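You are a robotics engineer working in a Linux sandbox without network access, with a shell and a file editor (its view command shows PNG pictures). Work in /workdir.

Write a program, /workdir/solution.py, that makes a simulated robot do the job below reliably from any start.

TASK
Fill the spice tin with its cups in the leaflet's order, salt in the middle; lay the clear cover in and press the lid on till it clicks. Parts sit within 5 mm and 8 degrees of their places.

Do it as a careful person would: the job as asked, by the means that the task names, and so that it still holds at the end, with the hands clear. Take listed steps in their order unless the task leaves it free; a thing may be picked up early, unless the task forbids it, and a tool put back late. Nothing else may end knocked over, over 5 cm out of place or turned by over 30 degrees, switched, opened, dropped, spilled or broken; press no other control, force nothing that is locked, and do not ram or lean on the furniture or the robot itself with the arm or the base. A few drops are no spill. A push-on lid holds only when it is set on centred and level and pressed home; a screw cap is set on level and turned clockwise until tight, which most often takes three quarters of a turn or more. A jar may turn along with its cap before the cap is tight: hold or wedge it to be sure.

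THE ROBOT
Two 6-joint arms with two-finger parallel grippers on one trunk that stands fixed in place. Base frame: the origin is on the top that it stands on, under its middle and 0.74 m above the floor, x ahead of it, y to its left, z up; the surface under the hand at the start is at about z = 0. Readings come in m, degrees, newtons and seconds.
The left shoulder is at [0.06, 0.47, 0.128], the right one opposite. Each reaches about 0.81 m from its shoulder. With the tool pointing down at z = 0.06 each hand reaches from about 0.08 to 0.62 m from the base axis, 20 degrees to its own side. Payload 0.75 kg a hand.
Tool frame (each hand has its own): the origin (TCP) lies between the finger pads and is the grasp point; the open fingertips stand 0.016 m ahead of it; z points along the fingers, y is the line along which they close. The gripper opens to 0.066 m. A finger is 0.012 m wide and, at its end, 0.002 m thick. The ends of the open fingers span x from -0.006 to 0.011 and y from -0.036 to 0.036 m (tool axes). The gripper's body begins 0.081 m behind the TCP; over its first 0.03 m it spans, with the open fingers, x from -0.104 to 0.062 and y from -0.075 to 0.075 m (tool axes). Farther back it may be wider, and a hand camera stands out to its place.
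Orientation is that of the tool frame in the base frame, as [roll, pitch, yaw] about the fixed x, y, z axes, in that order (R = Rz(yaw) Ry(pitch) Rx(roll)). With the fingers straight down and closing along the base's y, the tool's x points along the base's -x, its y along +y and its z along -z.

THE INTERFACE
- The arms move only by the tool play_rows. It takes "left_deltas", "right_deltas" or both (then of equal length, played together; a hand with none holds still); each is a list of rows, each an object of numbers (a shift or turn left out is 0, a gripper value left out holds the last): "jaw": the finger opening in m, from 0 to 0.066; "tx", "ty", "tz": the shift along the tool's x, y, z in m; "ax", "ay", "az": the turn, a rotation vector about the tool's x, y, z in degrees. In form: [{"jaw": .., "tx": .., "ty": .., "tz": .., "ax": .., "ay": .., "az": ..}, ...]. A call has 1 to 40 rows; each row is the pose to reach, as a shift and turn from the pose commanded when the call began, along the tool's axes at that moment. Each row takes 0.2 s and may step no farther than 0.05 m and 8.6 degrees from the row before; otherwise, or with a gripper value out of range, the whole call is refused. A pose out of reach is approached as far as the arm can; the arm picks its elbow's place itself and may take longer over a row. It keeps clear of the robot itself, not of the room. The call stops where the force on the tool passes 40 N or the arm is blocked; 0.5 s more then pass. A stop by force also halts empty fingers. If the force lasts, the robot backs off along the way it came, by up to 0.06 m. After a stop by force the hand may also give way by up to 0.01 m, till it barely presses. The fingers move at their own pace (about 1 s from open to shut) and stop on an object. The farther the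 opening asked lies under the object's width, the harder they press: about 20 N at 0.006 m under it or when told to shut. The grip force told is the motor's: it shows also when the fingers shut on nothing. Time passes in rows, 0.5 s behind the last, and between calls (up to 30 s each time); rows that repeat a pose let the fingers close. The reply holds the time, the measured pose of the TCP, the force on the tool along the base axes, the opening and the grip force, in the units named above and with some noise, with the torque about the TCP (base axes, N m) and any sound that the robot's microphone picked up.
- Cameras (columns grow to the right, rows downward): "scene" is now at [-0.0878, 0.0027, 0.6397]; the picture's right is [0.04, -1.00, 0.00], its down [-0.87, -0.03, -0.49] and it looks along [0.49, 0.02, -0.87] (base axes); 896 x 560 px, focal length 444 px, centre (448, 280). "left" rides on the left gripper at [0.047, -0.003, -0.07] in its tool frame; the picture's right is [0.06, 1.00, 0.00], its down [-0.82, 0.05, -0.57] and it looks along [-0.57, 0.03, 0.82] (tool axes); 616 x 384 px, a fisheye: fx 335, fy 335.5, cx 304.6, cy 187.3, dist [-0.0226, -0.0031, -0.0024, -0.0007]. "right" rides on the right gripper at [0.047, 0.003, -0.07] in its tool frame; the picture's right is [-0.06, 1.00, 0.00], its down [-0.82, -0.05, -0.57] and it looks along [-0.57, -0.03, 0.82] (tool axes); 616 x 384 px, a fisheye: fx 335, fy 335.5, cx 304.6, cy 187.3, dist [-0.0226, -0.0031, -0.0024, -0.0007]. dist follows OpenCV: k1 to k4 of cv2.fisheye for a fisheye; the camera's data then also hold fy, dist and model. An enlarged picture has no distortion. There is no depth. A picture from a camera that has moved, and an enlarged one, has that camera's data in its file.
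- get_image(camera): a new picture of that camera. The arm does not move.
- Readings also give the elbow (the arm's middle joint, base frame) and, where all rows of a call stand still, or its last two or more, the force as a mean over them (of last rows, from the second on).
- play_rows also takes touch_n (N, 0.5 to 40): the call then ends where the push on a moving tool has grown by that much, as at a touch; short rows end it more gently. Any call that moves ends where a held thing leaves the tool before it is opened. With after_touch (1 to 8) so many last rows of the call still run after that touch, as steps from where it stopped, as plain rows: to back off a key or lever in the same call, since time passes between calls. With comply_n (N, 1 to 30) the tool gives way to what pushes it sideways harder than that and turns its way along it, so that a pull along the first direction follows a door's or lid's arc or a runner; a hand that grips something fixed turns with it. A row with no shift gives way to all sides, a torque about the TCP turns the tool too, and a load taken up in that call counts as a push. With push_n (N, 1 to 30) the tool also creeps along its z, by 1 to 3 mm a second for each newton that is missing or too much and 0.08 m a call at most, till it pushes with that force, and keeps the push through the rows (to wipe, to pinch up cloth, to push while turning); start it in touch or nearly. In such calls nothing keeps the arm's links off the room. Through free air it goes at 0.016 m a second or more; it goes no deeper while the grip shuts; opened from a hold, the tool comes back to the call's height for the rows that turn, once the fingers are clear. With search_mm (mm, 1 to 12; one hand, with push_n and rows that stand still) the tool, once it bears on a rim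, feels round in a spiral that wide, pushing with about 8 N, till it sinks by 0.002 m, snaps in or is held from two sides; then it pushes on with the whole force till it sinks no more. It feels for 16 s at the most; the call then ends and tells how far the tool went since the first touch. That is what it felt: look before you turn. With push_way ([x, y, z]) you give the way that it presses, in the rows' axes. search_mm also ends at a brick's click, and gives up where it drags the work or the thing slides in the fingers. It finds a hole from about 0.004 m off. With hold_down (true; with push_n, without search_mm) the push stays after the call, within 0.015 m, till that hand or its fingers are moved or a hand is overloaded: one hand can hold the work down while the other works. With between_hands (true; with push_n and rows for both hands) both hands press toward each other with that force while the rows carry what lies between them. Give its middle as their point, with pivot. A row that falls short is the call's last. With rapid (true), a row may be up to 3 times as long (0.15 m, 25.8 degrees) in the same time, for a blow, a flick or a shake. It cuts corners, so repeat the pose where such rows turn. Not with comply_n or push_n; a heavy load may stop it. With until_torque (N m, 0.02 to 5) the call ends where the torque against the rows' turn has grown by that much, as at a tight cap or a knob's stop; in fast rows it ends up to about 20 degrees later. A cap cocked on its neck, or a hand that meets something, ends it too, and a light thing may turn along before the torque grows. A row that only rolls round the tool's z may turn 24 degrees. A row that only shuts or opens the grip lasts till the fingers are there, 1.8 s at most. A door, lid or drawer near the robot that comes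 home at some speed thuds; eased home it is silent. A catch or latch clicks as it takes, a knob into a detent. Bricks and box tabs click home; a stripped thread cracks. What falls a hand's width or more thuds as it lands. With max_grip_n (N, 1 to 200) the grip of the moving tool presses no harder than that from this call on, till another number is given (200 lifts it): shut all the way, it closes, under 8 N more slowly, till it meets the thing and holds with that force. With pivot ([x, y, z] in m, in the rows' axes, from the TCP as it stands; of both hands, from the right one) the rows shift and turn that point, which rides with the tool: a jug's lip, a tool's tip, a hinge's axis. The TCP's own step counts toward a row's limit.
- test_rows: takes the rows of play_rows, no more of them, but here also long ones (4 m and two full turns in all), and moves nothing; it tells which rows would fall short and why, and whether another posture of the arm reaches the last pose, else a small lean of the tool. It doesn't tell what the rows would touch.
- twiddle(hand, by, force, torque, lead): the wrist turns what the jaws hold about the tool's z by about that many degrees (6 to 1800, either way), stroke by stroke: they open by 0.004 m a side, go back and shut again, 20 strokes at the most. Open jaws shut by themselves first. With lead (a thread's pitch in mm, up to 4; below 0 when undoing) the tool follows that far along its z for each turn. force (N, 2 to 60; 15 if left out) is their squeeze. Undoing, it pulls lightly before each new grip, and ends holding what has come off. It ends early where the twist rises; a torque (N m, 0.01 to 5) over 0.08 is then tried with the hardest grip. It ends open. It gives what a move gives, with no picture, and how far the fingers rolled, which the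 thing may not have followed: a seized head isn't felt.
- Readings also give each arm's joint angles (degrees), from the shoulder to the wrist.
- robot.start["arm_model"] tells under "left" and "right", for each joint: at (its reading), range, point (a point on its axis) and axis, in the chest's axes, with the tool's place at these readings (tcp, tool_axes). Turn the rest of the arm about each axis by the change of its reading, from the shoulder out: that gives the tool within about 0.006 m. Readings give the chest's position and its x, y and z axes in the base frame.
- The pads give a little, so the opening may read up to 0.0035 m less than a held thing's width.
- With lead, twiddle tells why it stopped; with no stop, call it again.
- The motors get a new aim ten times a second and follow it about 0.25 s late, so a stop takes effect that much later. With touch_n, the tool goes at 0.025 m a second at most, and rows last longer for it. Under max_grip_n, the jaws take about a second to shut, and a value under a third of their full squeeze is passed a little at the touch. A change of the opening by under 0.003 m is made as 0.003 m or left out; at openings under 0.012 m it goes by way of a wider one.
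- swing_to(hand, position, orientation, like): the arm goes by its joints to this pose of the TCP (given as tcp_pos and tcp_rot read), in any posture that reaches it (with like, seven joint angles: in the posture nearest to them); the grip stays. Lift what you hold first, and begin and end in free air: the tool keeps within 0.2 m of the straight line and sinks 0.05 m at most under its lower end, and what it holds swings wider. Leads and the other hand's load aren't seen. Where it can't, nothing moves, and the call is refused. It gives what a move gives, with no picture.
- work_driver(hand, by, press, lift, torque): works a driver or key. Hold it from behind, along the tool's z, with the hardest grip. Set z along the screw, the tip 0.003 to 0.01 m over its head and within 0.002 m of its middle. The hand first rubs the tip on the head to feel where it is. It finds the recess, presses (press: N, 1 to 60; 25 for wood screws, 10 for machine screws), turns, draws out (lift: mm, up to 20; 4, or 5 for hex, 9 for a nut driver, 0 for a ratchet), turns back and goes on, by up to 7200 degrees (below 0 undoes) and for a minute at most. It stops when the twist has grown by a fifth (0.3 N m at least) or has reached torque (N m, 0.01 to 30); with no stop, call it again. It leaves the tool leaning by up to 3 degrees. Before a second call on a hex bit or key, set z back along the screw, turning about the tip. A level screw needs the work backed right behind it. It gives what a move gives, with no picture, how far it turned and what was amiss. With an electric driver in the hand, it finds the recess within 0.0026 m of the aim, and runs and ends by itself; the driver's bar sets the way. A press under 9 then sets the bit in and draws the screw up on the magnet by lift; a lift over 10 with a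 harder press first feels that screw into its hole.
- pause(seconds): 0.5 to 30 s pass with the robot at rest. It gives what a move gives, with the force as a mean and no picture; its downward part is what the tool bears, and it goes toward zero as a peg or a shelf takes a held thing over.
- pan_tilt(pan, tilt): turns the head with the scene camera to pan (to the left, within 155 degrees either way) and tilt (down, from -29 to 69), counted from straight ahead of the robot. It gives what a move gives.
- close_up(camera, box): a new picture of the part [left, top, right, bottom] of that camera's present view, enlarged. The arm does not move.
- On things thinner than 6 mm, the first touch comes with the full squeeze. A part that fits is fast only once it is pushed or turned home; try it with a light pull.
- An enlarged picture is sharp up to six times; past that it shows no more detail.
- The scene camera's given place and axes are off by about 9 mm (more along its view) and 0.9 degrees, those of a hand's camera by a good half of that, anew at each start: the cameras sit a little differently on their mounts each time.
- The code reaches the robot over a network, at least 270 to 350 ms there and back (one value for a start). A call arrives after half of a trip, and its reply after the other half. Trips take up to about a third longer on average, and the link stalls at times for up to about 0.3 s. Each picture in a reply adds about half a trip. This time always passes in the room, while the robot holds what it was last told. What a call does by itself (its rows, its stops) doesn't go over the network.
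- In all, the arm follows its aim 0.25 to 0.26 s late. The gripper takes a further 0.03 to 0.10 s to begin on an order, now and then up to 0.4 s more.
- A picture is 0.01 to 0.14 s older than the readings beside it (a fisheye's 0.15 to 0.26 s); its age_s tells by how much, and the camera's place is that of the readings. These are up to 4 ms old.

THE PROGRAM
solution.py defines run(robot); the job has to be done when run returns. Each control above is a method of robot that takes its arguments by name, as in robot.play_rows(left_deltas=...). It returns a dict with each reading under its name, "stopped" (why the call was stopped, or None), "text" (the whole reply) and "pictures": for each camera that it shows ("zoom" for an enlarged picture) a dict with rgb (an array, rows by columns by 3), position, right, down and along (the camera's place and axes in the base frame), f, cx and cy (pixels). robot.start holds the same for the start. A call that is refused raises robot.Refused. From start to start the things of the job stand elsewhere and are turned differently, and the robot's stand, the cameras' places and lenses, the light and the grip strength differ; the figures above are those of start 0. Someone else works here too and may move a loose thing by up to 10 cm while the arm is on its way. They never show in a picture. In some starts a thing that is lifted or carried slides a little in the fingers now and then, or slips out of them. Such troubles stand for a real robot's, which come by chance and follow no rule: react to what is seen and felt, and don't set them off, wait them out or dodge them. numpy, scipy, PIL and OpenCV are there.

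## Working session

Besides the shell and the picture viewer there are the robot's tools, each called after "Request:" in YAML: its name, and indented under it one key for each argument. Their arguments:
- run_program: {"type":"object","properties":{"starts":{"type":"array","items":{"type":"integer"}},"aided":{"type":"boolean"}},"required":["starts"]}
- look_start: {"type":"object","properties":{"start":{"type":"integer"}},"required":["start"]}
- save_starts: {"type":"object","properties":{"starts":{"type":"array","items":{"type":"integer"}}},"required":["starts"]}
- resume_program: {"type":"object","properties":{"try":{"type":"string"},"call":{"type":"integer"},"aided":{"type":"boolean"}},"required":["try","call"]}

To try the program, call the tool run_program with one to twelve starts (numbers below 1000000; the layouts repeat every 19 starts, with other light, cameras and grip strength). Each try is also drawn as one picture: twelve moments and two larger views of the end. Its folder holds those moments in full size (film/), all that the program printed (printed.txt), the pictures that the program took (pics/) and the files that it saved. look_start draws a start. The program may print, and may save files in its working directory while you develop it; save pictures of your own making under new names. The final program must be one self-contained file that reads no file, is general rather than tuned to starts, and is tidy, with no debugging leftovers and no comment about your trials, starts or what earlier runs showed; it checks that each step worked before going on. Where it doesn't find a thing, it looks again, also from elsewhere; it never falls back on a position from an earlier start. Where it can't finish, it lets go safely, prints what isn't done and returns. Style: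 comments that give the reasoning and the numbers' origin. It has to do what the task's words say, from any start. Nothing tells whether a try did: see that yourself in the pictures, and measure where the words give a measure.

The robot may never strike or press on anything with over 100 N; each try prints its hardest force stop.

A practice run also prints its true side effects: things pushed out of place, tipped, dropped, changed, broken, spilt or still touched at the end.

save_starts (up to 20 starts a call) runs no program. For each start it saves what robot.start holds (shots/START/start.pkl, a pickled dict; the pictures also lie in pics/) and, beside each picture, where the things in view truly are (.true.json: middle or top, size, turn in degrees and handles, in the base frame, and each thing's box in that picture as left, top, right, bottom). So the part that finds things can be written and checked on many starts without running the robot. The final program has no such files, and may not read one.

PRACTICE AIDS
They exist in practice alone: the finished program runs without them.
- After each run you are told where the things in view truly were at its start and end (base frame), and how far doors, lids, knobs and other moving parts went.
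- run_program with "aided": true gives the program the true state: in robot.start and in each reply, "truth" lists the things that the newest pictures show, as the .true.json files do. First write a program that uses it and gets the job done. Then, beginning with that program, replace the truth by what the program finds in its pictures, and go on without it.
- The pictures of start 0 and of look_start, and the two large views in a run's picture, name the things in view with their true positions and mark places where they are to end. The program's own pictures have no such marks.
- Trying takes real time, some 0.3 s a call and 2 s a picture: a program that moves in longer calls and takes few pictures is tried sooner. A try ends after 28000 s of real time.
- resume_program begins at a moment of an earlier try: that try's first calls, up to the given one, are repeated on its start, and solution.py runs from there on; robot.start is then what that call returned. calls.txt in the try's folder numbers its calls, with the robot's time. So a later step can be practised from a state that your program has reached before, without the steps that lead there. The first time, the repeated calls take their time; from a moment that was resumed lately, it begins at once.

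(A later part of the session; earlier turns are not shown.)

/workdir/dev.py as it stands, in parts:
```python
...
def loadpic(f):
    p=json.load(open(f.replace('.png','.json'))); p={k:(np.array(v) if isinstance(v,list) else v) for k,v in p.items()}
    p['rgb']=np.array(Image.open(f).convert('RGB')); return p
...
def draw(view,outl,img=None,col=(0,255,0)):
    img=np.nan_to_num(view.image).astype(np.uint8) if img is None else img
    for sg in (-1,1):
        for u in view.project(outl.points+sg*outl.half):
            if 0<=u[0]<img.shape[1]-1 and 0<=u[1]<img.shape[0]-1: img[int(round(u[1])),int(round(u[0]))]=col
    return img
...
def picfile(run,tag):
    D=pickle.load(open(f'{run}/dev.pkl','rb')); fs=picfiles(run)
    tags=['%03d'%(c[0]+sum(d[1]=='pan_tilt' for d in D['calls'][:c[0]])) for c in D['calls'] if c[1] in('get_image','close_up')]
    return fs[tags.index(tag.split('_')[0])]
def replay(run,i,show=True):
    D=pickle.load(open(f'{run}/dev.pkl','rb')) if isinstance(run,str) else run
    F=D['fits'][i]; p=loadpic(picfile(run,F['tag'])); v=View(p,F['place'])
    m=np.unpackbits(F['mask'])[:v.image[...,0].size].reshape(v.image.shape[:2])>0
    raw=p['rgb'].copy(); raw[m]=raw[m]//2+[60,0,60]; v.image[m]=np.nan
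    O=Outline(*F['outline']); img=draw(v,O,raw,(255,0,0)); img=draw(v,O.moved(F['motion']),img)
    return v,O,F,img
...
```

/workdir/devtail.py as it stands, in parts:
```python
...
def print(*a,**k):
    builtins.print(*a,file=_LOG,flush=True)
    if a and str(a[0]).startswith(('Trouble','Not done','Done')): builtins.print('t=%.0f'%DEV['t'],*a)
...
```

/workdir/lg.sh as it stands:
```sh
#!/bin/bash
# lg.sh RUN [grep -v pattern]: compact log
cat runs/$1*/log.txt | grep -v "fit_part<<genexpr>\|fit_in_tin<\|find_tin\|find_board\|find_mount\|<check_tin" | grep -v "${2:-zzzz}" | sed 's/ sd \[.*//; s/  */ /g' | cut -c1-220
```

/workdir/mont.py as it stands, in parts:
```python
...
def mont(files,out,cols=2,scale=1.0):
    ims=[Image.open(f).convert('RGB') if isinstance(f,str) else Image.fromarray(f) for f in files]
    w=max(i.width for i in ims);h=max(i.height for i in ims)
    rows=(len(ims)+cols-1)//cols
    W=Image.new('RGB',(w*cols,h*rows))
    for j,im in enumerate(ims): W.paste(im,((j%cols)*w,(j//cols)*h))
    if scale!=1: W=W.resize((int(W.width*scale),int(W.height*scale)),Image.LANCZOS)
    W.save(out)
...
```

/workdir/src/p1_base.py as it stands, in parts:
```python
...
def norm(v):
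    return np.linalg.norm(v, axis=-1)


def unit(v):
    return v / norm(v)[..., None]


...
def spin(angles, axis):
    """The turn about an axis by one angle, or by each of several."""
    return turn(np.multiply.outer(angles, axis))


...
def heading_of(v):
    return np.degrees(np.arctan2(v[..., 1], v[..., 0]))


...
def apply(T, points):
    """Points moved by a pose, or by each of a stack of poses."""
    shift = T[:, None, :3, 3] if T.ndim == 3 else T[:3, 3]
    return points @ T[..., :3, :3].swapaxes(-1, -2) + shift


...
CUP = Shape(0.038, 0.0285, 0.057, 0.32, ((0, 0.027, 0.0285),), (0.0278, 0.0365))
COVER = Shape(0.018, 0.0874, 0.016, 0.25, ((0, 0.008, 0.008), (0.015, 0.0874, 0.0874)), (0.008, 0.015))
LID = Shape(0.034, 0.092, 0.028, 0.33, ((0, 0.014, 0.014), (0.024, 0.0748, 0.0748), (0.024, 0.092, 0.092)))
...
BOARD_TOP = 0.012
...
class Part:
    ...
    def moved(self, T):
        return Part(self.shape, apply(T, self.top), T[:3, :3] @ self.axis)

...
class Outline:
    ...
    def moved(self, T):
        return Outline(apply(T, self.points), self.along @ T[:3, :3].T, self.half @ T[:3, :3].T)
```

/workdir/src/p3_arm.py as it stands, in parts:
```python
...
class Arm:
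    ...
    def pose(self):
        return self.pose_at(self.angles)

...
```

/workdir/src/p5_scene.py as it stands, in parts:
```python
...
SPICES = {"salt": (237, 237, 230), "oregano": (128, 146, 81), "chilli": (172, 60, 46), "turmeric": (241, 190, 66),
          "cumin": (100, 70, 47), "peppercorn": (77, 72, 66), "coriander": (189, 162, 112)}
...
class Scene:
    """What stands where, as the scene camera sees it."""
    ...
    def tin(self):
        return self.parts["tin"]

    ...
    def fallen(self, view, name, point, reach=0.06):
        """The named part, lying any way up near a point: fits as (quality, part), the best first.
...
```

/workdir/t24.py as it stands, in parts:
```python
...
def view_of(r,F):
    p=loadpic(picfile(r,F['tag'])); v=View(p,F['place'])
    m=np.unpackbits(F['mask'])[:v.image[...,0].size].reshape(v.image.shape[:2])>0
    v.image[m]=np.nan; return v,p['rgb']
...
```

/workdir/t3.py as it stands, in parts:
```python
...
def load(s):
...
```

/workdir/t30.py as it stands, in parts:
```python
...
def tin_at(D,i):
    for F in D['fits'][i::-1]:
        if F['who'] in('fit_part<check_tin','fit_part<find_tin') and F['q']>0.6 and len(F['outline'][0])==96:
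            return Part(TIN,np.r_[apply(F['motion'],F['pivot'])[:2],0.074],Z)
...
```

```bash
cd /workdir; ./lg.sh 034_start90 "step\[" | sed -n '/test drop of cup 3/,/no hand can move/p' | tail -40
```

```text
 fit 279_right fit_part<fallen q 0.16 shift [ 1.7 -1.1 1.3] turn [-0.3 0.3 -0.1]
 fit 279_right fit_part<fallen q 0.20 shift [ -6.2 6.4 -12.3] turn [ 7.8 0. -1.5]
 fit 279_right fit_part<fallen q 0.17 shift [0.1 0.2 0.1] turn [ 0.3 0.1 -0.6]
 fit 279_right fit_part<fallen q 0.27 shift [1.2 0. 1.3] turn [ 8.5 -1.1 4.4]
 fit 279_right fit_part<fallen q 0.33 shift [-2. -0.5 -1.7] turn [-0.8 -0.2 1.5]
 fit 279_right fit_part<fallen q 0.22 shift [-2.8 2.4 -4.7] turn [ 8.2 1.1 -8.5]
 fit 279_right fit_part<fallen q 0.20 shift [ 0.5 -0.4 0.4] turn [-0.3 -0.1 0.7]
 fit 279_right fit_part<fallen q 0.14 shift [-3.1 1.4 3.3] turn [-4.5 4.1 -0.6]
 fit 279_right fit_part<fallen q 0.16 shift [0.7 0.4 0.3] turn [ 0.8 -1.1 -0.4]
 fit 279_right fit_part<fallen q 0.20 shift [ 1.2 -5.6 -4.3] turn [-15. 2. 6.]
 fit 279_right fit_part<fallen q 0.24 shift [ 0.2 -0.1 0.1] turn [-0.2 0. 0. ]
 fit 279_right fit_part<fallen q 0.21 shift [ -9.4 -2.9 -13.8] turn [-1.4 -1.3 -1.4]
 fit 279_right fit_part<fallen q 0.20 shift [-0.3 0. 0. ] turn [-0.1 0.5 -0.1]
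 fit 279_right fit_part<fallen q 0.20 shift [ 1.5 2.8 -0.9] turn [-1.7 -5.3 -1.7]
 fit 279_right fit_part<fallen q 0.20 shift [-0.1 -0. -0.2] turn [-0. -0.2 0. ]
 fit 279_right fit_part<fallen q 0.27 shift [ -9.5 2.7 -14.7] turn [-1. -1.2 -1. ]
 fit 279_right fit_part<fallen q 0.25 shift [ 0.1 -0. 0.2] turn [0. 0.3 0. ]
 fit 279_right fit_part<fallen q 0.17 shift [-3.9 5.8 -3. ] turn [ 8.3 1.1 -10. ]
 fit 279_right fit_part<fallen q 0.29 shift [-1.7 -1.4 -3.9] turn [-0.5 -0.1 1. ]
 fit 279_right fit_part<fallen q 0.21 shift [-1. 1.8 4.9] turn [-1.7 9.7 -4.2]
 fit 279_right fit_part<fallen q 0.19 shift [0.2 0.1 0.3] turn [-0. 0.1 -0.1]
 fit 279_right fit_part<fallen q 0.16 shift [-2.7 -0.1 -1.9] turn [ 2.8 -1.5 0.9]
 fit 279_right fit_part<fallen q 0.14 shift [-0.1 0. -0.2] turn [-0.2 0. -0.1]
 fit 279_right fit_part<fallen q 0.19 shift [ 1.4 -2.8 0.4] turn [ 6.4 -8.7 0. ]
 fit 279_right fit_part<fallen q 0.19 shift [ 0.3 -0. 0.3] turn [-0.2 0. 0. ]
 fit 279_right fit_part<fallen q 0.32 shift [-1.8 -2.9 -0.5] turn [ 7.6 -2. 13.4]
 fit 279_right fit_part<fallen q 0.27 shift [0.7 0.2 0.6] turn [ 0.3 0.1 -0.5]
 fit 279_right fit_part<fallen q 0.14 shift [-0.5 2.2 -2.7] turn [-4.2 2.6 -2. ]
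 fit 279_right fit_part<fallen q 0.14 shift [ 0.4 0.3 -0. ] turn [-0.8 0.2 0.5]
 fit 279_right fit_part<fallen q 0.06 shift [ 4.6 2.1 -2. ] turn [ 2.4 -2. -3. ]
 fit 279_right fit_part<fallen q 0.09 shift [-4. -0.1 -0.2] turn [-4.8 3.1 0. ]
 fit 272_right fit_part<mouth_first q 0.32 shift [ 3.1 1.8 -1.7] turn [-2.7 0.1 -0.4]
 fit 274_right fit_part<mouth_first q 0.35 shift [0. 0. 0.2] turn [ 0. -0. -0.]
 fit 277_right fit_part<mouth_first q 0.20 shift [ 1.1 -4.5 -4.8] turn [11. -0.2 -0.4]
 fit 279_right fit_part<mouth_first q 0.27 shift [ 4.4 -1.6 -3.1] turn [ 4.2 -0. -0.8]
 fit 272_right fit_part<mouth_first q 0.37 shift [ 2.4 1.8 -4.5] turn [-2.8 0.1 -0.5]
 fit 274_right fit_part<mouth_first q 0.36 shift [ 0. 0. -0.] turn [-0. -0. 0.1]
 fit 277_right fit_part<mouth_first q 0.22 shift [ 5.3 -3.9 -4.7] turn [10.8 -0.2 0. ]
 fit 279_right fit_part<mouth_first q 0.23 shift [ 3.6 0.8 -5.5] turn [ 4.7 0. -2.1]
Trouble: no hand can move the chilli
```

Request:
look_start:
  start: 86

```text
t: 0.0
left_tcp_pos: [0.3049, 0.1781, 0.2637]
left_tcp_rot: [179.3, -0.6, 179.8]
left_ft_force: [0.6, 0.2, -0.1]
left_moment: [-0.01, 0.05, 0.01]
left_opening: 0.0659
left_gripper_force: 0.0
left_joint angles: [50.0, 5.3, 0.0, 76.6, 0.0, 99.0, 49.8]
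left_elbow: [0.1159, 0.403, 0.421]
right_tcp_pos: [0.34, -0.0932, 0.2338]
right_tcp_rot: [-179.2, -0.6, -179.7]
right_ft_force: [-0.6, -0.4, 0.1]
right_moment: [0.01, -0.01, -0.01]
right_opening: 0.0659
right_gripper_force: 0.1
right_joint angles: [53.4, 24.5, 0.0, 54.6, 0.0, 102.0, 53.1]
right_elbow: [0.1671, -0.3271, 0.376]
chest position: [0.0002, -0.0, 0.1281]
chest axes: [[1.0, 0.0004, 0.0], [-0.0004, 1.0, 0.0], [0.0, 0.0, 1.0]]
head pan, tilt: [-7.2, 53.6]
pictures: runs/035_start86/pics/000_scene.png, runs/035_start86/pics/000_right.png, runs/035_start86/pics/000_left.png
```

View /workdir/runs/035_start86/pics/000_scene.png

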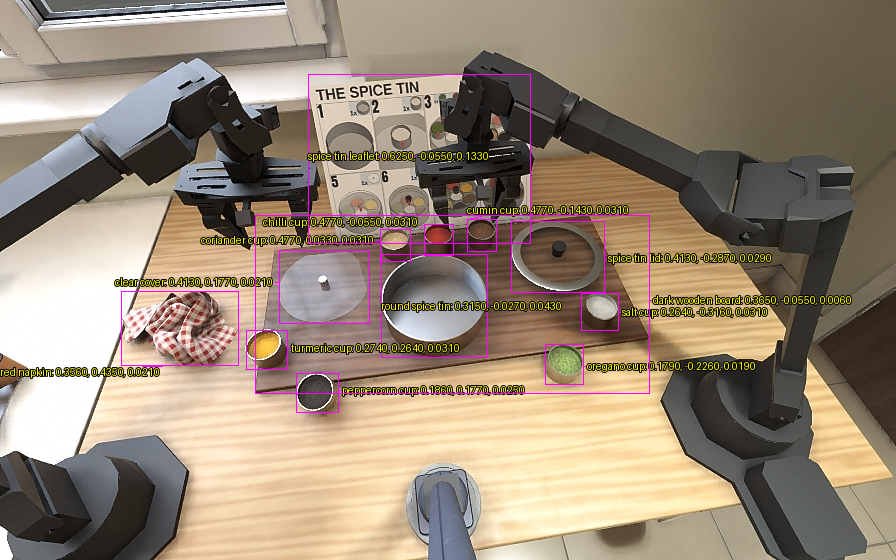

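```bash
cd /workdir && ls runs/035_start86/pics; python - <<'E'
import json,glob
for s in range(19):
    T={}
    for f in glob.glob(f'/workdir/shots/{s}/pics/*.true.json'):
        J=json.load(open(f))
        for t in J['things']: T[t['name']]=t
    t=T.get('round spice tin'); b=T.get('dark wooden board')
    print(s,t and {k:t[k] for k in t if k not in('box','name')}, b and b.get('turn', b.get('yaw')), [k for k in J if k!='things'])
E
```

```text
000_left.json
000_left.png
000_right.json
000_right.png
000_scene.json
000_scene.png
0 {'centre': [0.32, -0.005, 0.043], 'size': [0.183, 0.183, 0.062], 'yaw': -90.0, 'tilt': 0, 'foot_top_z': [0.012, 0.074]} -90.0 ['time_s']
1 {'centre': [0.22, -0.005, 0.043], 'size': [0.183, 0.183, 0.062], 'yaw': -90.0, 'tilt': 0, 'foot_top_z': [0.012, 0.074]} -90.0 ['time_s']
2 {'centre': [0.32, 0.045, 0.043], 'size': [0.183, 0.183, 0.062], 'yaw': -90.0, 'tilt': 0, 'foot_top_z': [0.012, 0.074]} -90.0 ['time_s']
3 {'centre': [0.32, -0.055, 0.043], 'size': [0.183, 0.183, 0.062], 'yaw': -90.0, 'tilt': 0, 'foot_top_z': [0.012, 0.074]} -90.0 ['time_s']
4 {'centre': [0.27, -0.005, 0.043], 'size': [0.183, 0.183, 0.062], 'yaw': -90.0, 'tilt': 0, 'foot_top_z': [0.012, 0.074]} -90.0 ['time_s']
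5 {'centre': [0.32, -0.055, 0.043], 'size': [0.183, 0.183, 0.062], 'yaw': -90.0, 'tilt': 0, 'foot_top_z': [0.012, 0.074]} -90.0 ['time_s']
6 {'centre': [0.32, -0.005, 0.043], 'size': [0.183, 0.183, 0.062], 'yaw': -90.0, 'tilt': 0, 'foot_top_z': [0.012, 0.074]} -90.0 ['time_s']
7 {'centre': [0.32, -0.055, 0.043], 'size': [0.183, 0.183, 0.062], 'yaw': -90.0, 'tilt': 0, 'foot_top_z': [0.012, 0.074]} -90.0 ['time_s']
8 {'centre': [0.316, -0.058, 0.043], 'size': [0.183, 0.183, 0.062], 'yaw': -90.0, 'tilt': 0, 'foot_top_z': [0.012, 0.074]} -90.0 ['time_s']
9 {'centre': [0.32, -0.055, 0.043], 'size': [0.183, 0.183, 0.062], 'yaw': -90.0, 'tilt': 0, 'foot_top_z': [0.012, 0.074]} -90.0 ['time_s']
10 {'centre': [0.315, -0.027, 0.043], 'size': [0.183, 0.183, 0.062], 'yaw': 81.0, 'tilt': 0, 'foot_top_z': [0.012, 0.074]} -90.0 ['time_s']
11 {'centre': [0.267, 0.043, 0.043], 'size': [0.183, 0.183, 0.062], 'yaw': -90.0, 'tilt': 0, 'foot_top_z': [0.012, 0.074]} None ['time_s']
12 {'centre': [0.32, -0.055, 0.043], 'size': [0.183, 0.183, 0.062], 'yaw': -90.0, 'tilt': 0, 'foot_top_z': [0.012, 0.074]} -90.0 ['time_s']
13 {'centre': [0.27, -0.005, 0.043], 'size': [0.183, 0.183, 0.062], 'yaw': -90.0, 'tilt': 0, 'foot_top_z': [0.012, 0.074]} -90.0 ['time_s']
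14 {'centre': [0.32, -0.055, 0.043], 'size': [0.183, 0.183, 0.062], 'yaw': -90.0, 'tilt': 0, 'foot_top_z': [0.012, 0.074]} -90.0 ['time_s']
15 {'centre': [0.315, -0.06, 0.043], 'size': [0.183, 0.183, 0.062], 'yaw': -91.0, 'tilt': 0, 'foot_top_z': [0.012, 0.074]} -91.0 ['time_s']
16 {'centre': [0.27, -0.005, 0.043], 'size': [0.183, 0.183, 0.062], 'yaw': -90.0, 'tilt': 0, 'foot_top_z': [0.012, 0.074]} -90.0 ['time_s']
17 {'centre': [0.32, -0.055, 0.043], 'size': [0.183, 0.183, 0.062], 'yaw': -90.0, 'tilt': 0, 'foot_top_z': [0.012, 0.074]} -90.0 ['time_s']
18 {'centre': [0.32, -0.055, 0.043], 'size': [0.183, 0.183, 0.062], 'yaw': -90.0, 'tilt': 0, 'foot_top_z': [0.012, 0.074]} -90.0 ['time_s']
```

```bash
cd /workdir && sed -n 1,200p t16.py | head -70; python - <<'E'
from dev import *
D=pickle.load(open('runs/034_start90/dev.pkl','rb'))
print(D['truth']['chilli cup'])
for i,F in enumerate(D['fits']):
    if 'mouth_first' in F['who']:
        P=F['outline'][0]
        print(i,F['tag'],'q %.2f'%F['q'],'top',apply(F['motion'],F['pivot']).round(3),'axis',(F['motion'][:3,:3]@F['axes'][:,2]).round(2))
E
```

```text
from t3 import *
# fallen cups: can they be stood up?  modes: out wall in top gap head headin
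rng=np.random.default_rng(int(sys.argv[2]) if len(sys.argv)>2 else 0); job.order=ORDER; names=list(ORDER); res=Counter()
chain=[]
def pick(take,name): chain.append(name[:3]+' %s%.0f%s c%.1f'%(take.arm.side[0],lean(take.held),'E' if abs(take.held.axis[1])>.7 else '',take.cost)); del S.parts[name]
job.pick=pick; job.put_down=lambda *a:None; S.survey=lambda:None
for mode in sys.argv[1].split(','):
 for trial in range(int(sys.argv[3]) if len(sys.argv)>3 else 12):
    s=int(rng.integers(19)); load(s); k=int(rng.integers(7)) if mode!='gap' else int(rng.integers(5,7)); name=names[k]; P=S.parts; home=P[name].middle
    for n in names[:k]: P[n]=S.seat(ORDER[n])
    within=mode in('in','top','gap','headin')
    for _ in range(3000):
        ax=toward(rng.uniform(0,360)) if 'head' not in mode else -Z; h=CUP.radius if 'head' not in mode else 0.019
        if not within:
            c=home+rng.uniform(0,1)*(S.tin.top-home)+rng.normal(0,0.03,3)
            x,y,_=apply(inverse(S.board),c); c[2]=h+BOARD_TOP*(abs(x)<BOARD_HALF[0])*(abs(y)<BOARD_HALF[1])
            if norm((c-S.tin.top)[:2])<0.1 or x>0.125: continue
        else:
            c=S.tin.top+rng.uniform(0,0.06)*toward(rng.uniform(0,360)); c[2]=BOARD_TOP+TIN_FLOOR+h+CUP.height*(mode=='top')
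            if mode=='top' and min([9]+[norm((P[n].top-c)[:2]) for n in names[:k]])>0.03: continue
        part=Part(CUP,c+ax*0.019,ax); pts=np.vstack([part.circle(0.028,d) for d in (0,0.01,0.019,0.028,0.038)])
        if mode=='wall' and S.tin.gap(pts).min()>0.003: continue
        if all(o.gap(pts,n=='tin' and within).min()>-0.001 for n,o in P.items() if n!=name): break
    else: continue
    P[name]=part; t0=time.time(); chain.clear()
    try:
        for _ in range(7):
            job.set_aside(name)
            if P[name].tilt==0: break
        out=('ok%d' if P[name].tilt==0 else 'FAILloop%d')%len(chain)
    except Trouble: out='FAIL%d'%len(chain)+('' if Stop(S,name,P[name]).takes(job.arms) else 'notake')
    res[mode,out]+=1
    if 'FAIL' in out or len(sys.argv)>4: print(mode,s,name,c.round(3),'r%.0f'%(1e3*norm((c-S.tin.top)[:2])),'rel %.0f'%((heading_of(ax)-heading_of(c-S.tin.top))%180),out,chain,'%.0fs'%(time.time()-t0),flush=True)
print(sorted(res.items()))
{'name': 'chilli cup', 'centre': [0.369, -0.056, 0.044], 'size': [0.057, 0.057, 0.038], 'yaw': 112.0, 'tilt': 88, 'foot_top_z': [0.006, 0.083]}
449 107_right q 0.40 top [ 0.266 -0.096  0.065] axis [-0.13  0.1   0.99]
450 110_right q 0.40 top [ 0.263 -0.096  0.059] axis [-0.22  0.14  0.97]
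451 112_right q 0.52 top [ 0.263 -0.097  0.061] axis [ 0.01 -0.01  1.  ]
452 114_right q 0.38 top [ 0.264 -0.097  0.065] axis [-0.15  0.09  0.98]
453 107_right q 0.39 top [ 0.286 -0.087  0.034] axis [ 0.66  0.26 -0.71]
454 110_right q 0.43 top [ 0.29  -0.087  0.038] axis [ 0.75  0.16 -0.64]
455 112_right q 0.46 top [ 0.276 -0.09   0.042] axis [ 0.57  0.26 -0.78]
456 114_right q 0.40 top [ 0.289 -0.087  0.033] axis [ 0.69  0.23 -0.69]
1597 272_right q 0.32 top [ 0.058 -0.577  0.032] axis [0.03 1.   0.02]
1598 274_right q 0.35 top [ 0.055 -0.579  0.034] axis [0.02 1.   0.07]
1599 277_right q 0.20 top [ 0.056 -0.583  0.029] axis [0.03 0.97 0.26]
1600 279_right q 0.27 top [ 0.059 -0.58   0.031] axis [0.04 0.99 0.14]
1601 272_right q 0.37 top [ 0.056 -0.615  0.027] axis [-0.03 -1.   -0.02]
1602 274_right q 0.36 top [ 0.054 -0.617  0.031] axis [-0.02 -1.   -0.07]
1603 277_right q 0.22 top [ 0.059 -0.62   0.026] axis [-0.02 -0.97 -0.25]
1604 279_right q 0.23 top [ 0.058 -0.616  0.026] axis [-0.06 -0.99 -0.15]
2336 320_right q 0.23 top [ 0.077 -0.579  0.028] axis [0.02 1.   0.08]
2337 322_right q 0.25 top [ 0.078 -0.579  0.026] axis [0.02 0.99 0.1 ]
2338 325_right q 0.36 top [ 0.079 -0.578  0.029] axis [0.03 1.   0.04]
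2339 327_right q 0.32 top [ 0.08  -0.573  0.031] axis [ 0.02  0.99 -0.15]
2340 320_right q 0.28 top [ 0.077 -0.615  0.025] axis [-0.02 -1.   -0.08]
2341 322_right q 0.24 top [ 0.077 -0.615  0.022] axis [-0.02 -0.99 -0.1 ]
2342 325_right q 0.37 top [ 0.079 -0.616  0.027] axis [-0.03 -1.   -0.04]
2343 327_right q 0.35 top [ 0.074 -0.613  0.023] axis [-0.03 -0.99  0.15]
3635 406_right q 0.19 top [ 0.06  -0.585  0.036] axis [0.03 0.97 0.24]
3636 408_right q 0.24 top [ 0.061 -0.58   0.033] axis [0.04 0.99 0.13]
3637 410_right q 0.36 top [ 0.058 -0.577  0.03 ] axis [0.03 1.   0.01]
3638 412_right q 0.34 top [ 0.055 -0.578  0.035] axis [0.02 1.   0.06]
3639 406_right q 0.22 top [ 0.06  -0.62   0.027] axis [-0.02 -0.97 -0.24]
3640 408_right q 0.24 top [ 0.059 -0.617  0.028] axis [-0.03 -0.99 -0.13]
3641 410_right q 0.35 top [ 0.058 -0.615  0.03 ] axis [-0.02 -1.   -0.02]
3642 412_right q 0.38 top [ 0.054 -0.616  0.03 ] axis [-0.02 -1.   -0.06]
4933 489_right q 0.34 top [ 0.058 -0.615  0.029] axis [-0.03 -1.   -0.02]
4934 492_right q 0.37 top [ 0.054 -0.616  0.03 ] axis [-0.02 -1.   -0.06]
4935 495_right q 0.20 top [ 0.06  -0.62   0.027] axis [-0.03 -0.97 -0.25]
4936 497_right q 0.24 top [ 0.059 -0.616  0.026] axis [-0.04 -0.99 -0.14]
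4937 489_right q 0.33 top [ 0.058 -0.577  0.028] axis [0.03 1.   0.02]
4938 492_right q 0.32 top [ 0.055 -0.578  0.033] axis [0.02 1.   0.06]
4939 495_right q 0.19 top [ 0.055 -0.582  0.029] axis [0.06 0.96 0.26]
4940 497_right q 0.28 top [ 0.055 -0.579  0.027] axis [0.04 0.99 0.14]
6033 561_right q 0.30 top [ 0.061 -0.577  0.03 ] axis [0.04 1.   0.02]
6034 564_right q 0.27 top [ 0.062 -0.578  0.027] axis [0.02 1.   0.06]
6035 567_right q 0.18 top [ 0.059 -0.583  0.035] axis [0.03 0.97 0.26]
6036 569_right q 0.27 top [ 0.059 -0.58   0.03 ] axis [0.03 0.99 0.14]
6037 561_right q 0.34 top [ 0.059 -0.615  0.029] axis [-0.04 -1.   -0.02]
6038 564_right q 0.31 top [ 0.054 -0.615  0.03 ] axis [-0.02 -1.   -0.07]
6039 567_right q 0.18 top [ 0.059 -0.621  0.028] axis [-0.02 -0.97 -0.25]
6040 569_right q 0.23 top [ 0.059 -0.617  0.028] axis [-0.03 -0.99 -0.15]
```

```bash
cd /workdir && python - <<'E'
from dev import *
run='runs/034_start90'
D=pickle.load(open(run+'/dev.pkl','rb'))
from collections import defaultdict
by=defaultdict(list)
for i,F in enumerate(D['fits']):
    if 'fallen' in F['who'] and 225<int(F['tag'][:3])<330: by[F['tag']].append(F)
for t,Fs in by.items():
    F=max(Fs[1::2],key=lambda F:F['q'])
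    print(t,len(Fs),'q %.2f'%F['q'],'top',apply(F['motion'],F['pivot']).round(3),'axis',(F['motion'][:3,:3]@F['axes'][:,2]).round(2))
E
cat t36.py t38.py | head -80
```

```text
226_zoom 40 q 0.24 top [ 0.397 -0.613  0.056] axis [ 0. -0.  1.]
227_zoom 40 q 0.55 top [ 0.323 -0.005  0.053] axis [-0.94  0.01  0.35]
229_right 40 q 0.43 top [ 0.327 -0.007  0.053] axis [ 0.82 -0.48  0.32]
232_right 40 q 0.51 top [ 0.389 -0.061  0.045] axis [ 0.95  0.32 -0.03]
234_right 40 q 0.58 top [ 0.356 -0.009  0.046] axis [ 0.98 -0.07 -0.19]
236_right 40 q 0.39 top [ 0.39  -0.002  0.031] axis [0.97 0.25 0.03]
239_right 40 q 0.36 top [ 0.064 -0.578  0.029] axis [0.02 1.   0.09]
241_right 40 q 0.36 top [ 0.151 -0.584  0.03 ] axis [ 0.69 -0.72  0.06]
244_right 40 q 0.42 top [ 0.079 -0.578  0.028] axis [0.03 1.   0.03]
246_right 40 q 0.38 top [ 0.09  -0.572  0.036] axis [ 0.02  0.99 -0.14]
249_right 40 q 0.36 top [ 0.516 -0.098  0.09 ] axis [-0.04  1.    0.03]
251_right 40 q 0.54 top [ 0.479 -0.154  0.041] axis [ 0.02 -0.    1.  ]
253_right 40 q 0.51 top [ 0.469 -0.138  0.023] axis [0.03 0.02 1.  ]
256_right 40 q 0.32 top [ 0.514 -0.093  0.086] axis [ 0.99 -0.02  0.13]
259_right 40 q 0.57 top [0.486 0.035 0.07 ] axis [ 0.23  0.96 -0.18]
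262_left 40 q 0.52 top [0.514 0.028 0.041] axis [ 0.96  0.15 -0.22]
264_left 40 q 0.31 top [0.482 0.026 0.091] axis [ 0. -0.  1.]
266_left 40 q 0.37 top [0.482 0.022 0.041] axis [-0.71  0.33  0.62]
269_right 40 q 0.42 top [ 0.052 -0.613  0.023] axis [-0.02 -1.    0.09]
272_right 40 q 0.37 top [ 0.056 -0.615  0.027] axis [-0.03 -1.   -0.02]
274_right 40 q 0.42 top [ 0.055 -0.579  0.034] axis [0.02 1.   0.07]
277_right 40 q 0.29 top [ 0.053 -0.654  0.026] axis [-0.02 -0.99  0.16]
279_right 40 q 0.33 top [ 0.058 -0.58   0.03 ] axis [0.03 0.99 0.14]
293_zoom 40 q 0.32 top [ 0.427 -0.033  0.119] axis [ 0.72 -0.    0.7 ]
294_zoom 40 q 0.38 top [ 0.108 -0.61   0.001] axis [ 0.95 -0.08  0.31]
295_zoom 40 q 0.39 top [ 0.103 -0.588  0.025] axis [ 0.95 -0.    0.3 ]
296_zoom 40 q 0.22 top [ 0.297 -0.355  0.048] axis [-0.    0.02  1.  ]
297_zoom 40 q 0.22 top [ 0.458 -0.595  0.055] axis [-0.35 -0.76  0.54]
298_zoom 40 q 0.54 top [ 0.323 -0.005  0.053] axis [-0.94  0.01  0.35]
300_right 40 q 0.32 top [ 0.307 -0.029  0.03 ] axis [ 0.38  0.92 -0.07]
303_right 40 q 0.53 top [ 0.392 -0.066  0.032] axis [ 0.95  0.31 -0.01]
305_right 40 q 0.57 top [ 0.356 -0.008  0.046] axis [ 0.98 -0.06 -0.19]
307_right 40 q 0.35 top [ 0.39  -0.001  0.031] axis [0.97 0.26 0.04]
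310_right 40 q 0.40 top [ 0.074 -0.615  0.006] axis [-0.02 -1.   -0.07]
312_right 40 q 0.36 top [ 0.149 -0.586  0.042] axis [ 0.69 -0.73  0.05]
315_right 40 q 0.36 top [ 0.058 -0.615  0.027] axis [-0.04 -1.   -0.04]
317_right 40 q 0.33 top [ 0.101 -0.652  0.025] axis [-0.05 -0.96  0.28]
320_right 40 q 0.37 top [ 0.052 -0.651  0.023] axis [-0.03 -0.97  0.25]
322_right 40 q 0.38 top [ 0.152 -0.583  0.026] axis [ 0.69 -0.72  0.06]
325_right 40 q 0.41 top [ 0.079 -0.578  0.029] axis [0.03 1.   0.04]
327_right 40 q 0.39 top [ 0.084 -0.612  0.029] axis [-0.02 -0.99  0.15]
from t30 import *
# groups of hand views taken by find, with the scene rebuilt from the truth
def groups(r):
    D=pickle.load(open(r+'/dev.pkl','rb')); by={}
    for i,F in enumerate(D['fits']):
        if F['who']=='fit_part<fallen' and 'zoom' not in F['tag'] and abs(norm(F['outline'][0]-F['pivot']).min()-0.028)<0.003: by.setdefault(F['tag'],[]).append(i)
    G=[]
    for t,I in by.items():
        p=np.median([D['fits'][i]['outline'][0].mean(0) for i in I],0); n=int(t.split('_')[0])
        if G and len(G[-1])<4 and n-G[-1][-1][0]<=4 and norm((p-G[-1][0][2])[:2])<0.04 and t[-4:]==G[-1][-1][3][-4:]: G[-1].append((n,I[0],p,t))
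        else: G.append([(n,I[0],p,t)])
    for g in G:
        if len(g)<3: continue
        T={}; k=0
        for c in D['calls']:
            k+=c[1]=='pan_tilt'
            if c[0]+k>g[-1][0]: break
            for t in c[3].get('truth') or []: T[t['name']]=t
        tin=tin_at(D,g[0][1]); off=tin.middle-T['round spice tin']['centre']; S=Scene(None); S.parts={'tin':tin}
        B=[F for F in D['fits'][:g[0][1]] if F['who'].startswith('find_board')][-1]; P=apply(B['motion'],B['outline'][0]); c=P.mean(0); e=P[19]-P[0]
        S.board=pose(c-BOARD_TOP*Z,spin((heading_of(e)+45)%90-45,Z))
        odd=[n for n in SPICES if T[n+' cup']['tilt']>35]
        if not odd: continue
        name=odd[0]
        for n,key,sh in [(n,n+' cup',CUP) for n in SPICES]+[('cover','clear cover',COVER),('lid','spice tin lid',LID)]:
            if n!=name and key in T: S.parts[n]=Part(sh,np.array(T[key]['centre'])+off+sh.height/2*Z,Z)
        yield r[5:8]+r[-2:]+' %4d'%g[0][0],S,name,np.array(T[name+' cup']['centre'])+off,T[name+' cup']['tilt'],np.mean([e[2] for e in g],0),[(r,D['fits'][e[1]]) for e in g]
if __name__=='__main__':
    out=[]
    for r in sorted(sum((glob.glob(p) for p in ('runs/029*','runs/031*','runs/032*')),[]))[int(sys.argv[1])::2]:
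        for nm,S,name,c,tilt,p,VF in groups(r):
            V=[view_of(*e)[0] for e in VF]
            true=norm((p-c)[:2])<0.035
            if not true and sum(o['nm'][:5]==nm[:5] and not o['true'] for o in out)>7: continue
            F=[S.fallen(v,name,p,0.03) for v in V]
            print(nm,name[:4],'T' if true else 'F','t%3d r%3.0f'%(tilt,1e3*norm((c-S.tin.top)[:2])),' | '.join('q%.2f e%3.0f t%3.0f'%(f[0][0],1e3*norm(f[0][1].middle-c),f[0][1].tilt) if f else '-' for f in F),flush=True)
            tr=lambda P:(P.top,P.axis)
            out.append(dict(nm=nm,name=name,true=true,c=c,tilt=tilt,VF=VF,tin=tr(S.tin),F=[[(q,*tr(P)) for q,P in f] for f in F]))
            pickle.dump(out,open('/tmp/g%s.pkl'%sys.argv[1],'wb'))
from dev import *
G=pickle.load(open('/tmp/h0.pkl','rb'))+pickle.load(open('/tmp/h1.pkl','rb'))
P=lambda e:Part(CUP,e[1],e[2])
def right(g,p): return norm(p.middle-g['c'])<0.008 and min(abs(p.tilt-g['tilt']),abs(180-p.tilt-g['tilt']))<12
def old(g):
    fits=[(f[0][0],P(f[0])) for f in g['F'] if f]
    for q,p in sorted(fits,key=lambda e:-e[0]):
        if sum(norm(o.middle-p.middle)<0.01 and abs(o.axis@p.axis)>0.98 for _,o in fits)>1: return 1,p
    return 0,None
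def new(g,d=0.008,c=0.99,mode='mean'):
    best=(0,None)
    for cand,fits in g['R']:
        p=P(cand); qs=[e[0]*(norm(P(e).middle-p.middle)<d and abs(e[2]@p.axis)>c) for e in fits]
        s={'mean':np.mean(qs),'second':sorted(qs)[-2],'third':sorted(qs)[-3],'top3':np.mean(sorted(qs)[-3:]),'median':np.median(qs)}[mode]
        if s>best[0]: best=(s,p)
    return best
for g in G: g['true']=g['true'] or any(f and right(g,P(f[0])) for f in g['F'])
print(sum(g['true'] for g in G),'true',sum(not g['true'] for g in G),'false')
def rep(name,R,th):
    a=[(g['true'],s>th,s>th and right(g,p)) for g,(s,p) in zip(G,R)]
    print(name,th,'T right',sum(t and r for t,x,r in a),'T wrong',sum(t and x and not r for t,x,r in a),'T none',sum(t and not x for t,x,r in a),'F accepted',sum(x and not t for t,x,r in a))
rep('old',[old(g) for g in G],0.5)
for mode in ('mean','top3','median','third'):
  for d,c in ((0.008,0.99),(0.012,0.98)):
    R=[new(g,d,c,mode) for g in G]
    for th in (0.25,0.3,0.35): rep('%s %s'%(mode,d),R,th)
R=[new(g,0.012,0.98) for g in G]
for g,(s,p) in zip(G,R):
    if (g['true'] and (s<0.36 or not right(g,p))) or (not g['true'] and s>0.27): print(g['nm'],g['true'],'%.2f'%s,p and ('e%.0f t%.0f/%d'%(1e3*norm(p.middle-g['c']),p.tilt,g['tilt']),p.middle.round(3)),'old',old(g)[0])
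```

```bash
cd /workdir && rm -f pics/a.png && python - <<'E'
from dev import *
run='runs/034_start90'
D=pickle.load(open(run+'/dev.pkl','rb'))
ims=[]
for t in ['227_zoom','229_right','232_right','234_right','236_right','274_right']:
    I=[i for i,F in enumerate(D['fits']) if F['tag']==t and 'fallen' in F['who']]
    i=max(I[1::2],key=lambda i:D['fits'][i]['q'])
    v,O,F,img=replay(run,i)
    p=loadpic(picfile(run,t)); img=draw(v,O.moved(F['motion']),p['rgb'].copy())
    ims.append(cv2.resize(img,(616,384)))
mont(ims,'pics/a.png',2,1.0)
E
```

```text
(no output)
```

View /workdir/pics/a.png

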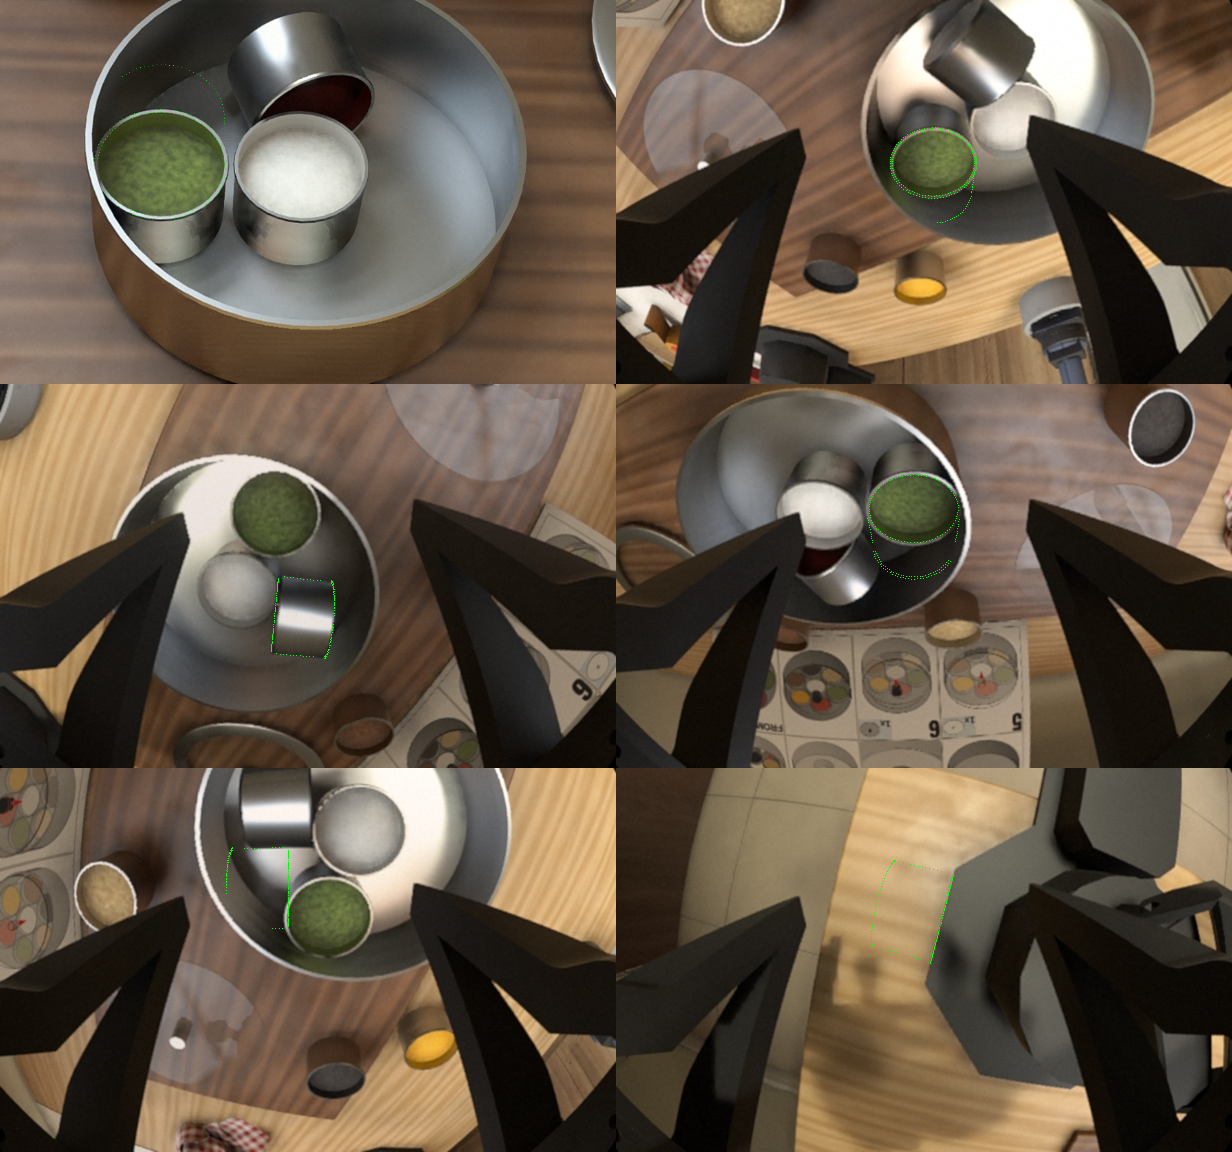

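```bash
cd /workdir && sed -n 1,40p t30.py; cat > t42.py <<'E'
# scene-camera suspects for fallen cups: is the true cup the best one in its close-up?  old against new in_line
from t30 import *
old_in_line=in_line
def new_in_line(part, other, eye):
    pairs = ((part.middle, other.middle, 0.02), (part.top, other.top, 0.008), (part.foot, other.top, 0.008))
    return part.shape is other.shape and any(norm(np.cross(a - b, unit(b - eye))) < near for a, b, near in pairs)
import dev
def cases(r):
    D=pickle.load(open(r+'/dev.pkl','rb')); by={}
    for i,F in enumerate(D['fits']):
        if F['who']=='fit_part<fallen' and abs(norm(F['outline'][0]-F['pivot']).min()-0.028)<0.003: by.setdefault(F['tag'],[]).append(i)
    last=None
    for tag,I in by.items():
        n=int(tag.split('_')[0]); T={}; k=0
        for c in D['calls']:
            k+=c[1]=='pan_tilt'
            if c[0]+k>n: break
            for t in c[3].get('truth') or []: T[t['name']]=t
        odd=[m for m in SPICES if m+' cup' in T and T[m+' cup']['tilt']>35]
        if not odd: continue
        name=odd[0]; tin=tin_at(D,I[0]); off=tin.middle-T['round spice tin']['centre']; S=Scene(None); S.parts={'tin':tin}
        c=np.array(T[name+' cup']['centre'])+off; p=np.median([D['fits'][i]['outline'][0].mean(0) for i in I],0)
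        if norm((p-c)[:2])>0.07: continue
        B=[F for F in D['fits'][:I[0]] if F['who'].startswith('find_board')][-1]; P=apply(B['motion'],B['outline'][0]); e=P[19]-P[0]
        S.board=pose(P.mean(0)-BOARD_TOP*Z,spin((heading_of(e)+45)%90-45,Z))
        for m,key,sh in [(m,m+' cup',CUP) for m in SPICES]+[('cover','clear cover',COVER),('lid','spice tin lid',LID)]:
            if m!=name and key in T: S.parts[m]=Part(sh,np.array(T[key]['centre'])+off+sh.height/2*Z,Z)
        if min(norm(o.middle-c) for m,o in S.parts.items() if o.shape is CUP)>0.1: continue
        yield tag,S,name,c,T[name+' cup']['tilt'],view_of(r,D['fits'][I[0]])[0]
res=Counter()
for r in sorted(sum((glob.glob(p) for p in ('runs/029*','runs/031*','runs/034*')),[]))[int(sys.argv[1])::2]:
    seen=Counter()
    for tag,S,name,c,tilt,v in cases(r):
        key=(tuple(c.round(2)),'zoom' in tag); seen[key]+=1
        if seen[key]>(1 if 'zoom' in tag else 4): continue
        out=[]
        for f in (old_in_line,new_in_line):
            dev.in_line=f
            F=S.fallen(v,name,S.tin.middle if 'zoom' in tag and norm((c-S.tin.top)[:2])<0.08 else c,0.06 if 'zoom' in tag else 0.03)
            out.append('-' if not F else 'ok' if norm(F[0][1].middle-c)<0.015 else 'bad')
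        res['zoom' in tag,tuple(out)]+=1
        if out[0]!=out[1] or 'zoom' in tag and out[1]!='ok': print(r,tag,name,tilt,out,flush=True)
print(sorted(res.items()))
E
(timeout 560 python t42.py 0 > /tmp/o0 2>&1 & timeout 560 python t42.py 1 > /tmp/o1 2>&1; wait); cat /tmp/o0 /tmp/o1
```

```text
from t24 import *
def tin_at(D,i):
    for F in D['fits'][i::-1]:
        if F['who'] in('fit_part<check_tin','fit_part<find_tin') and F['q']>0.6 and len(F['outline'][0])==96:
            return Part(TIN,np.r_[apply(F['motion'],F['pivot'])[:2],0.074],Z)
def pol_cases(pats):
  for r in sorted(sum((glob.glob(p) for p in pats),[])):
    D=pickle.load(open(r+'/dev.pkl','rb')); I=[i for i,F in enumerate(D['fits']) if 'mouth_first' in F['who']]
    M=[[np.array(x.split(']')[0].split(),float) for x in l.split('[')[1:]] for l in open(r+'/log.txt') if l.startswith('MOUTH')]
    G=[]
    for a,b in zip(I[::2],I[1::2]):
        if G and a==G[-1][-1][1]+1: G[-1].append((a,b))
        else: G.append([(a,b)])
    for k,g in enumerate(G):
        A,B=(D['fits'][i] for i in g[0]); cup=Part(CUP,A['pivot'],unit(A['pivot']-B['pivot']))
        known=M[k][3] if M else -Z if cup.tilt<20 else None
        if known is not None and cup.axis@known<0: cup=cup.flipped()
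        V=[]
        for a,_ in g:
            v,rgb=view_of(r,D['fits'][a]); v.rgb=rgb; V.append(v)
        yield r[5:8]+r[-2:]+' '+A['tag'][:4]+('?' if known is None else ' '),cup,V,tin_at(D,g[0][0])
if __name__=='__main__':
  for nm,cup,V,tin in pol_cases(sys.argv[1:]):
    out=[]; H=Q=0
    for v in V:
        (s,q),(s2,q2)=(fit_part(v,g,0.005,5,0.01,tin) for g in (cup,cup.flipped()))
        h=hollowness(v,s,tin)*(q>.3)-hollowness(v,s2,tin)*(q2>.3); c=unit(v.eye-cup.middle)@cup.axis
        out.append('c%4.1f h%5.2f dq%5.2f'%(c,h,q-q2)); H+=h; Q+=q-q2
    print(nm,'t%3.0f'%cup.tilt,'H%5.2f Q%5.2f |'%(H,Q),' | '.join(out),flush=True)
runs/029_start68 587_zoom coriander 69 ['bad', 'bad']
runs/031_start72 236_zoom chilli 88 ['bad', 'ok']
runs/031_start74 332_zoom cumin 89 ['bad', 'ok']
runs/031_start76 174_zoom turmeric 65 ['bad', 'ok']
runs/031_start76 181_left turmeric 65 ['ok', 'bad']
runs/034_start84 130_zoom chilli 88 ['bad', 'bad']
runs/034_start84 285_zoom chilli 88 ['bad', 'bad']
runs/034_start90 227_zoom chilli 88 ['bad', 'ok']
runs/029_start67 497_right peppercorn 73 ['ok', '-']
runs/031_start75 548_zoom coriander 90 ['bad', 'ok']
runs/034_start89 334_zoom turmeric 90 ['bad', 'bad']
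[((False, ('-', '-')), 1), ((False, ('bad', 'bad')), 4), ((False, ('ok', '-')), 1), ((False, ('ok', 'ok')), 39), ((True, ('bad', 'bad')), 1), ((True, ('bad', 'ok')), 1), ((True, ('ok', 'ok')), 10)]
```

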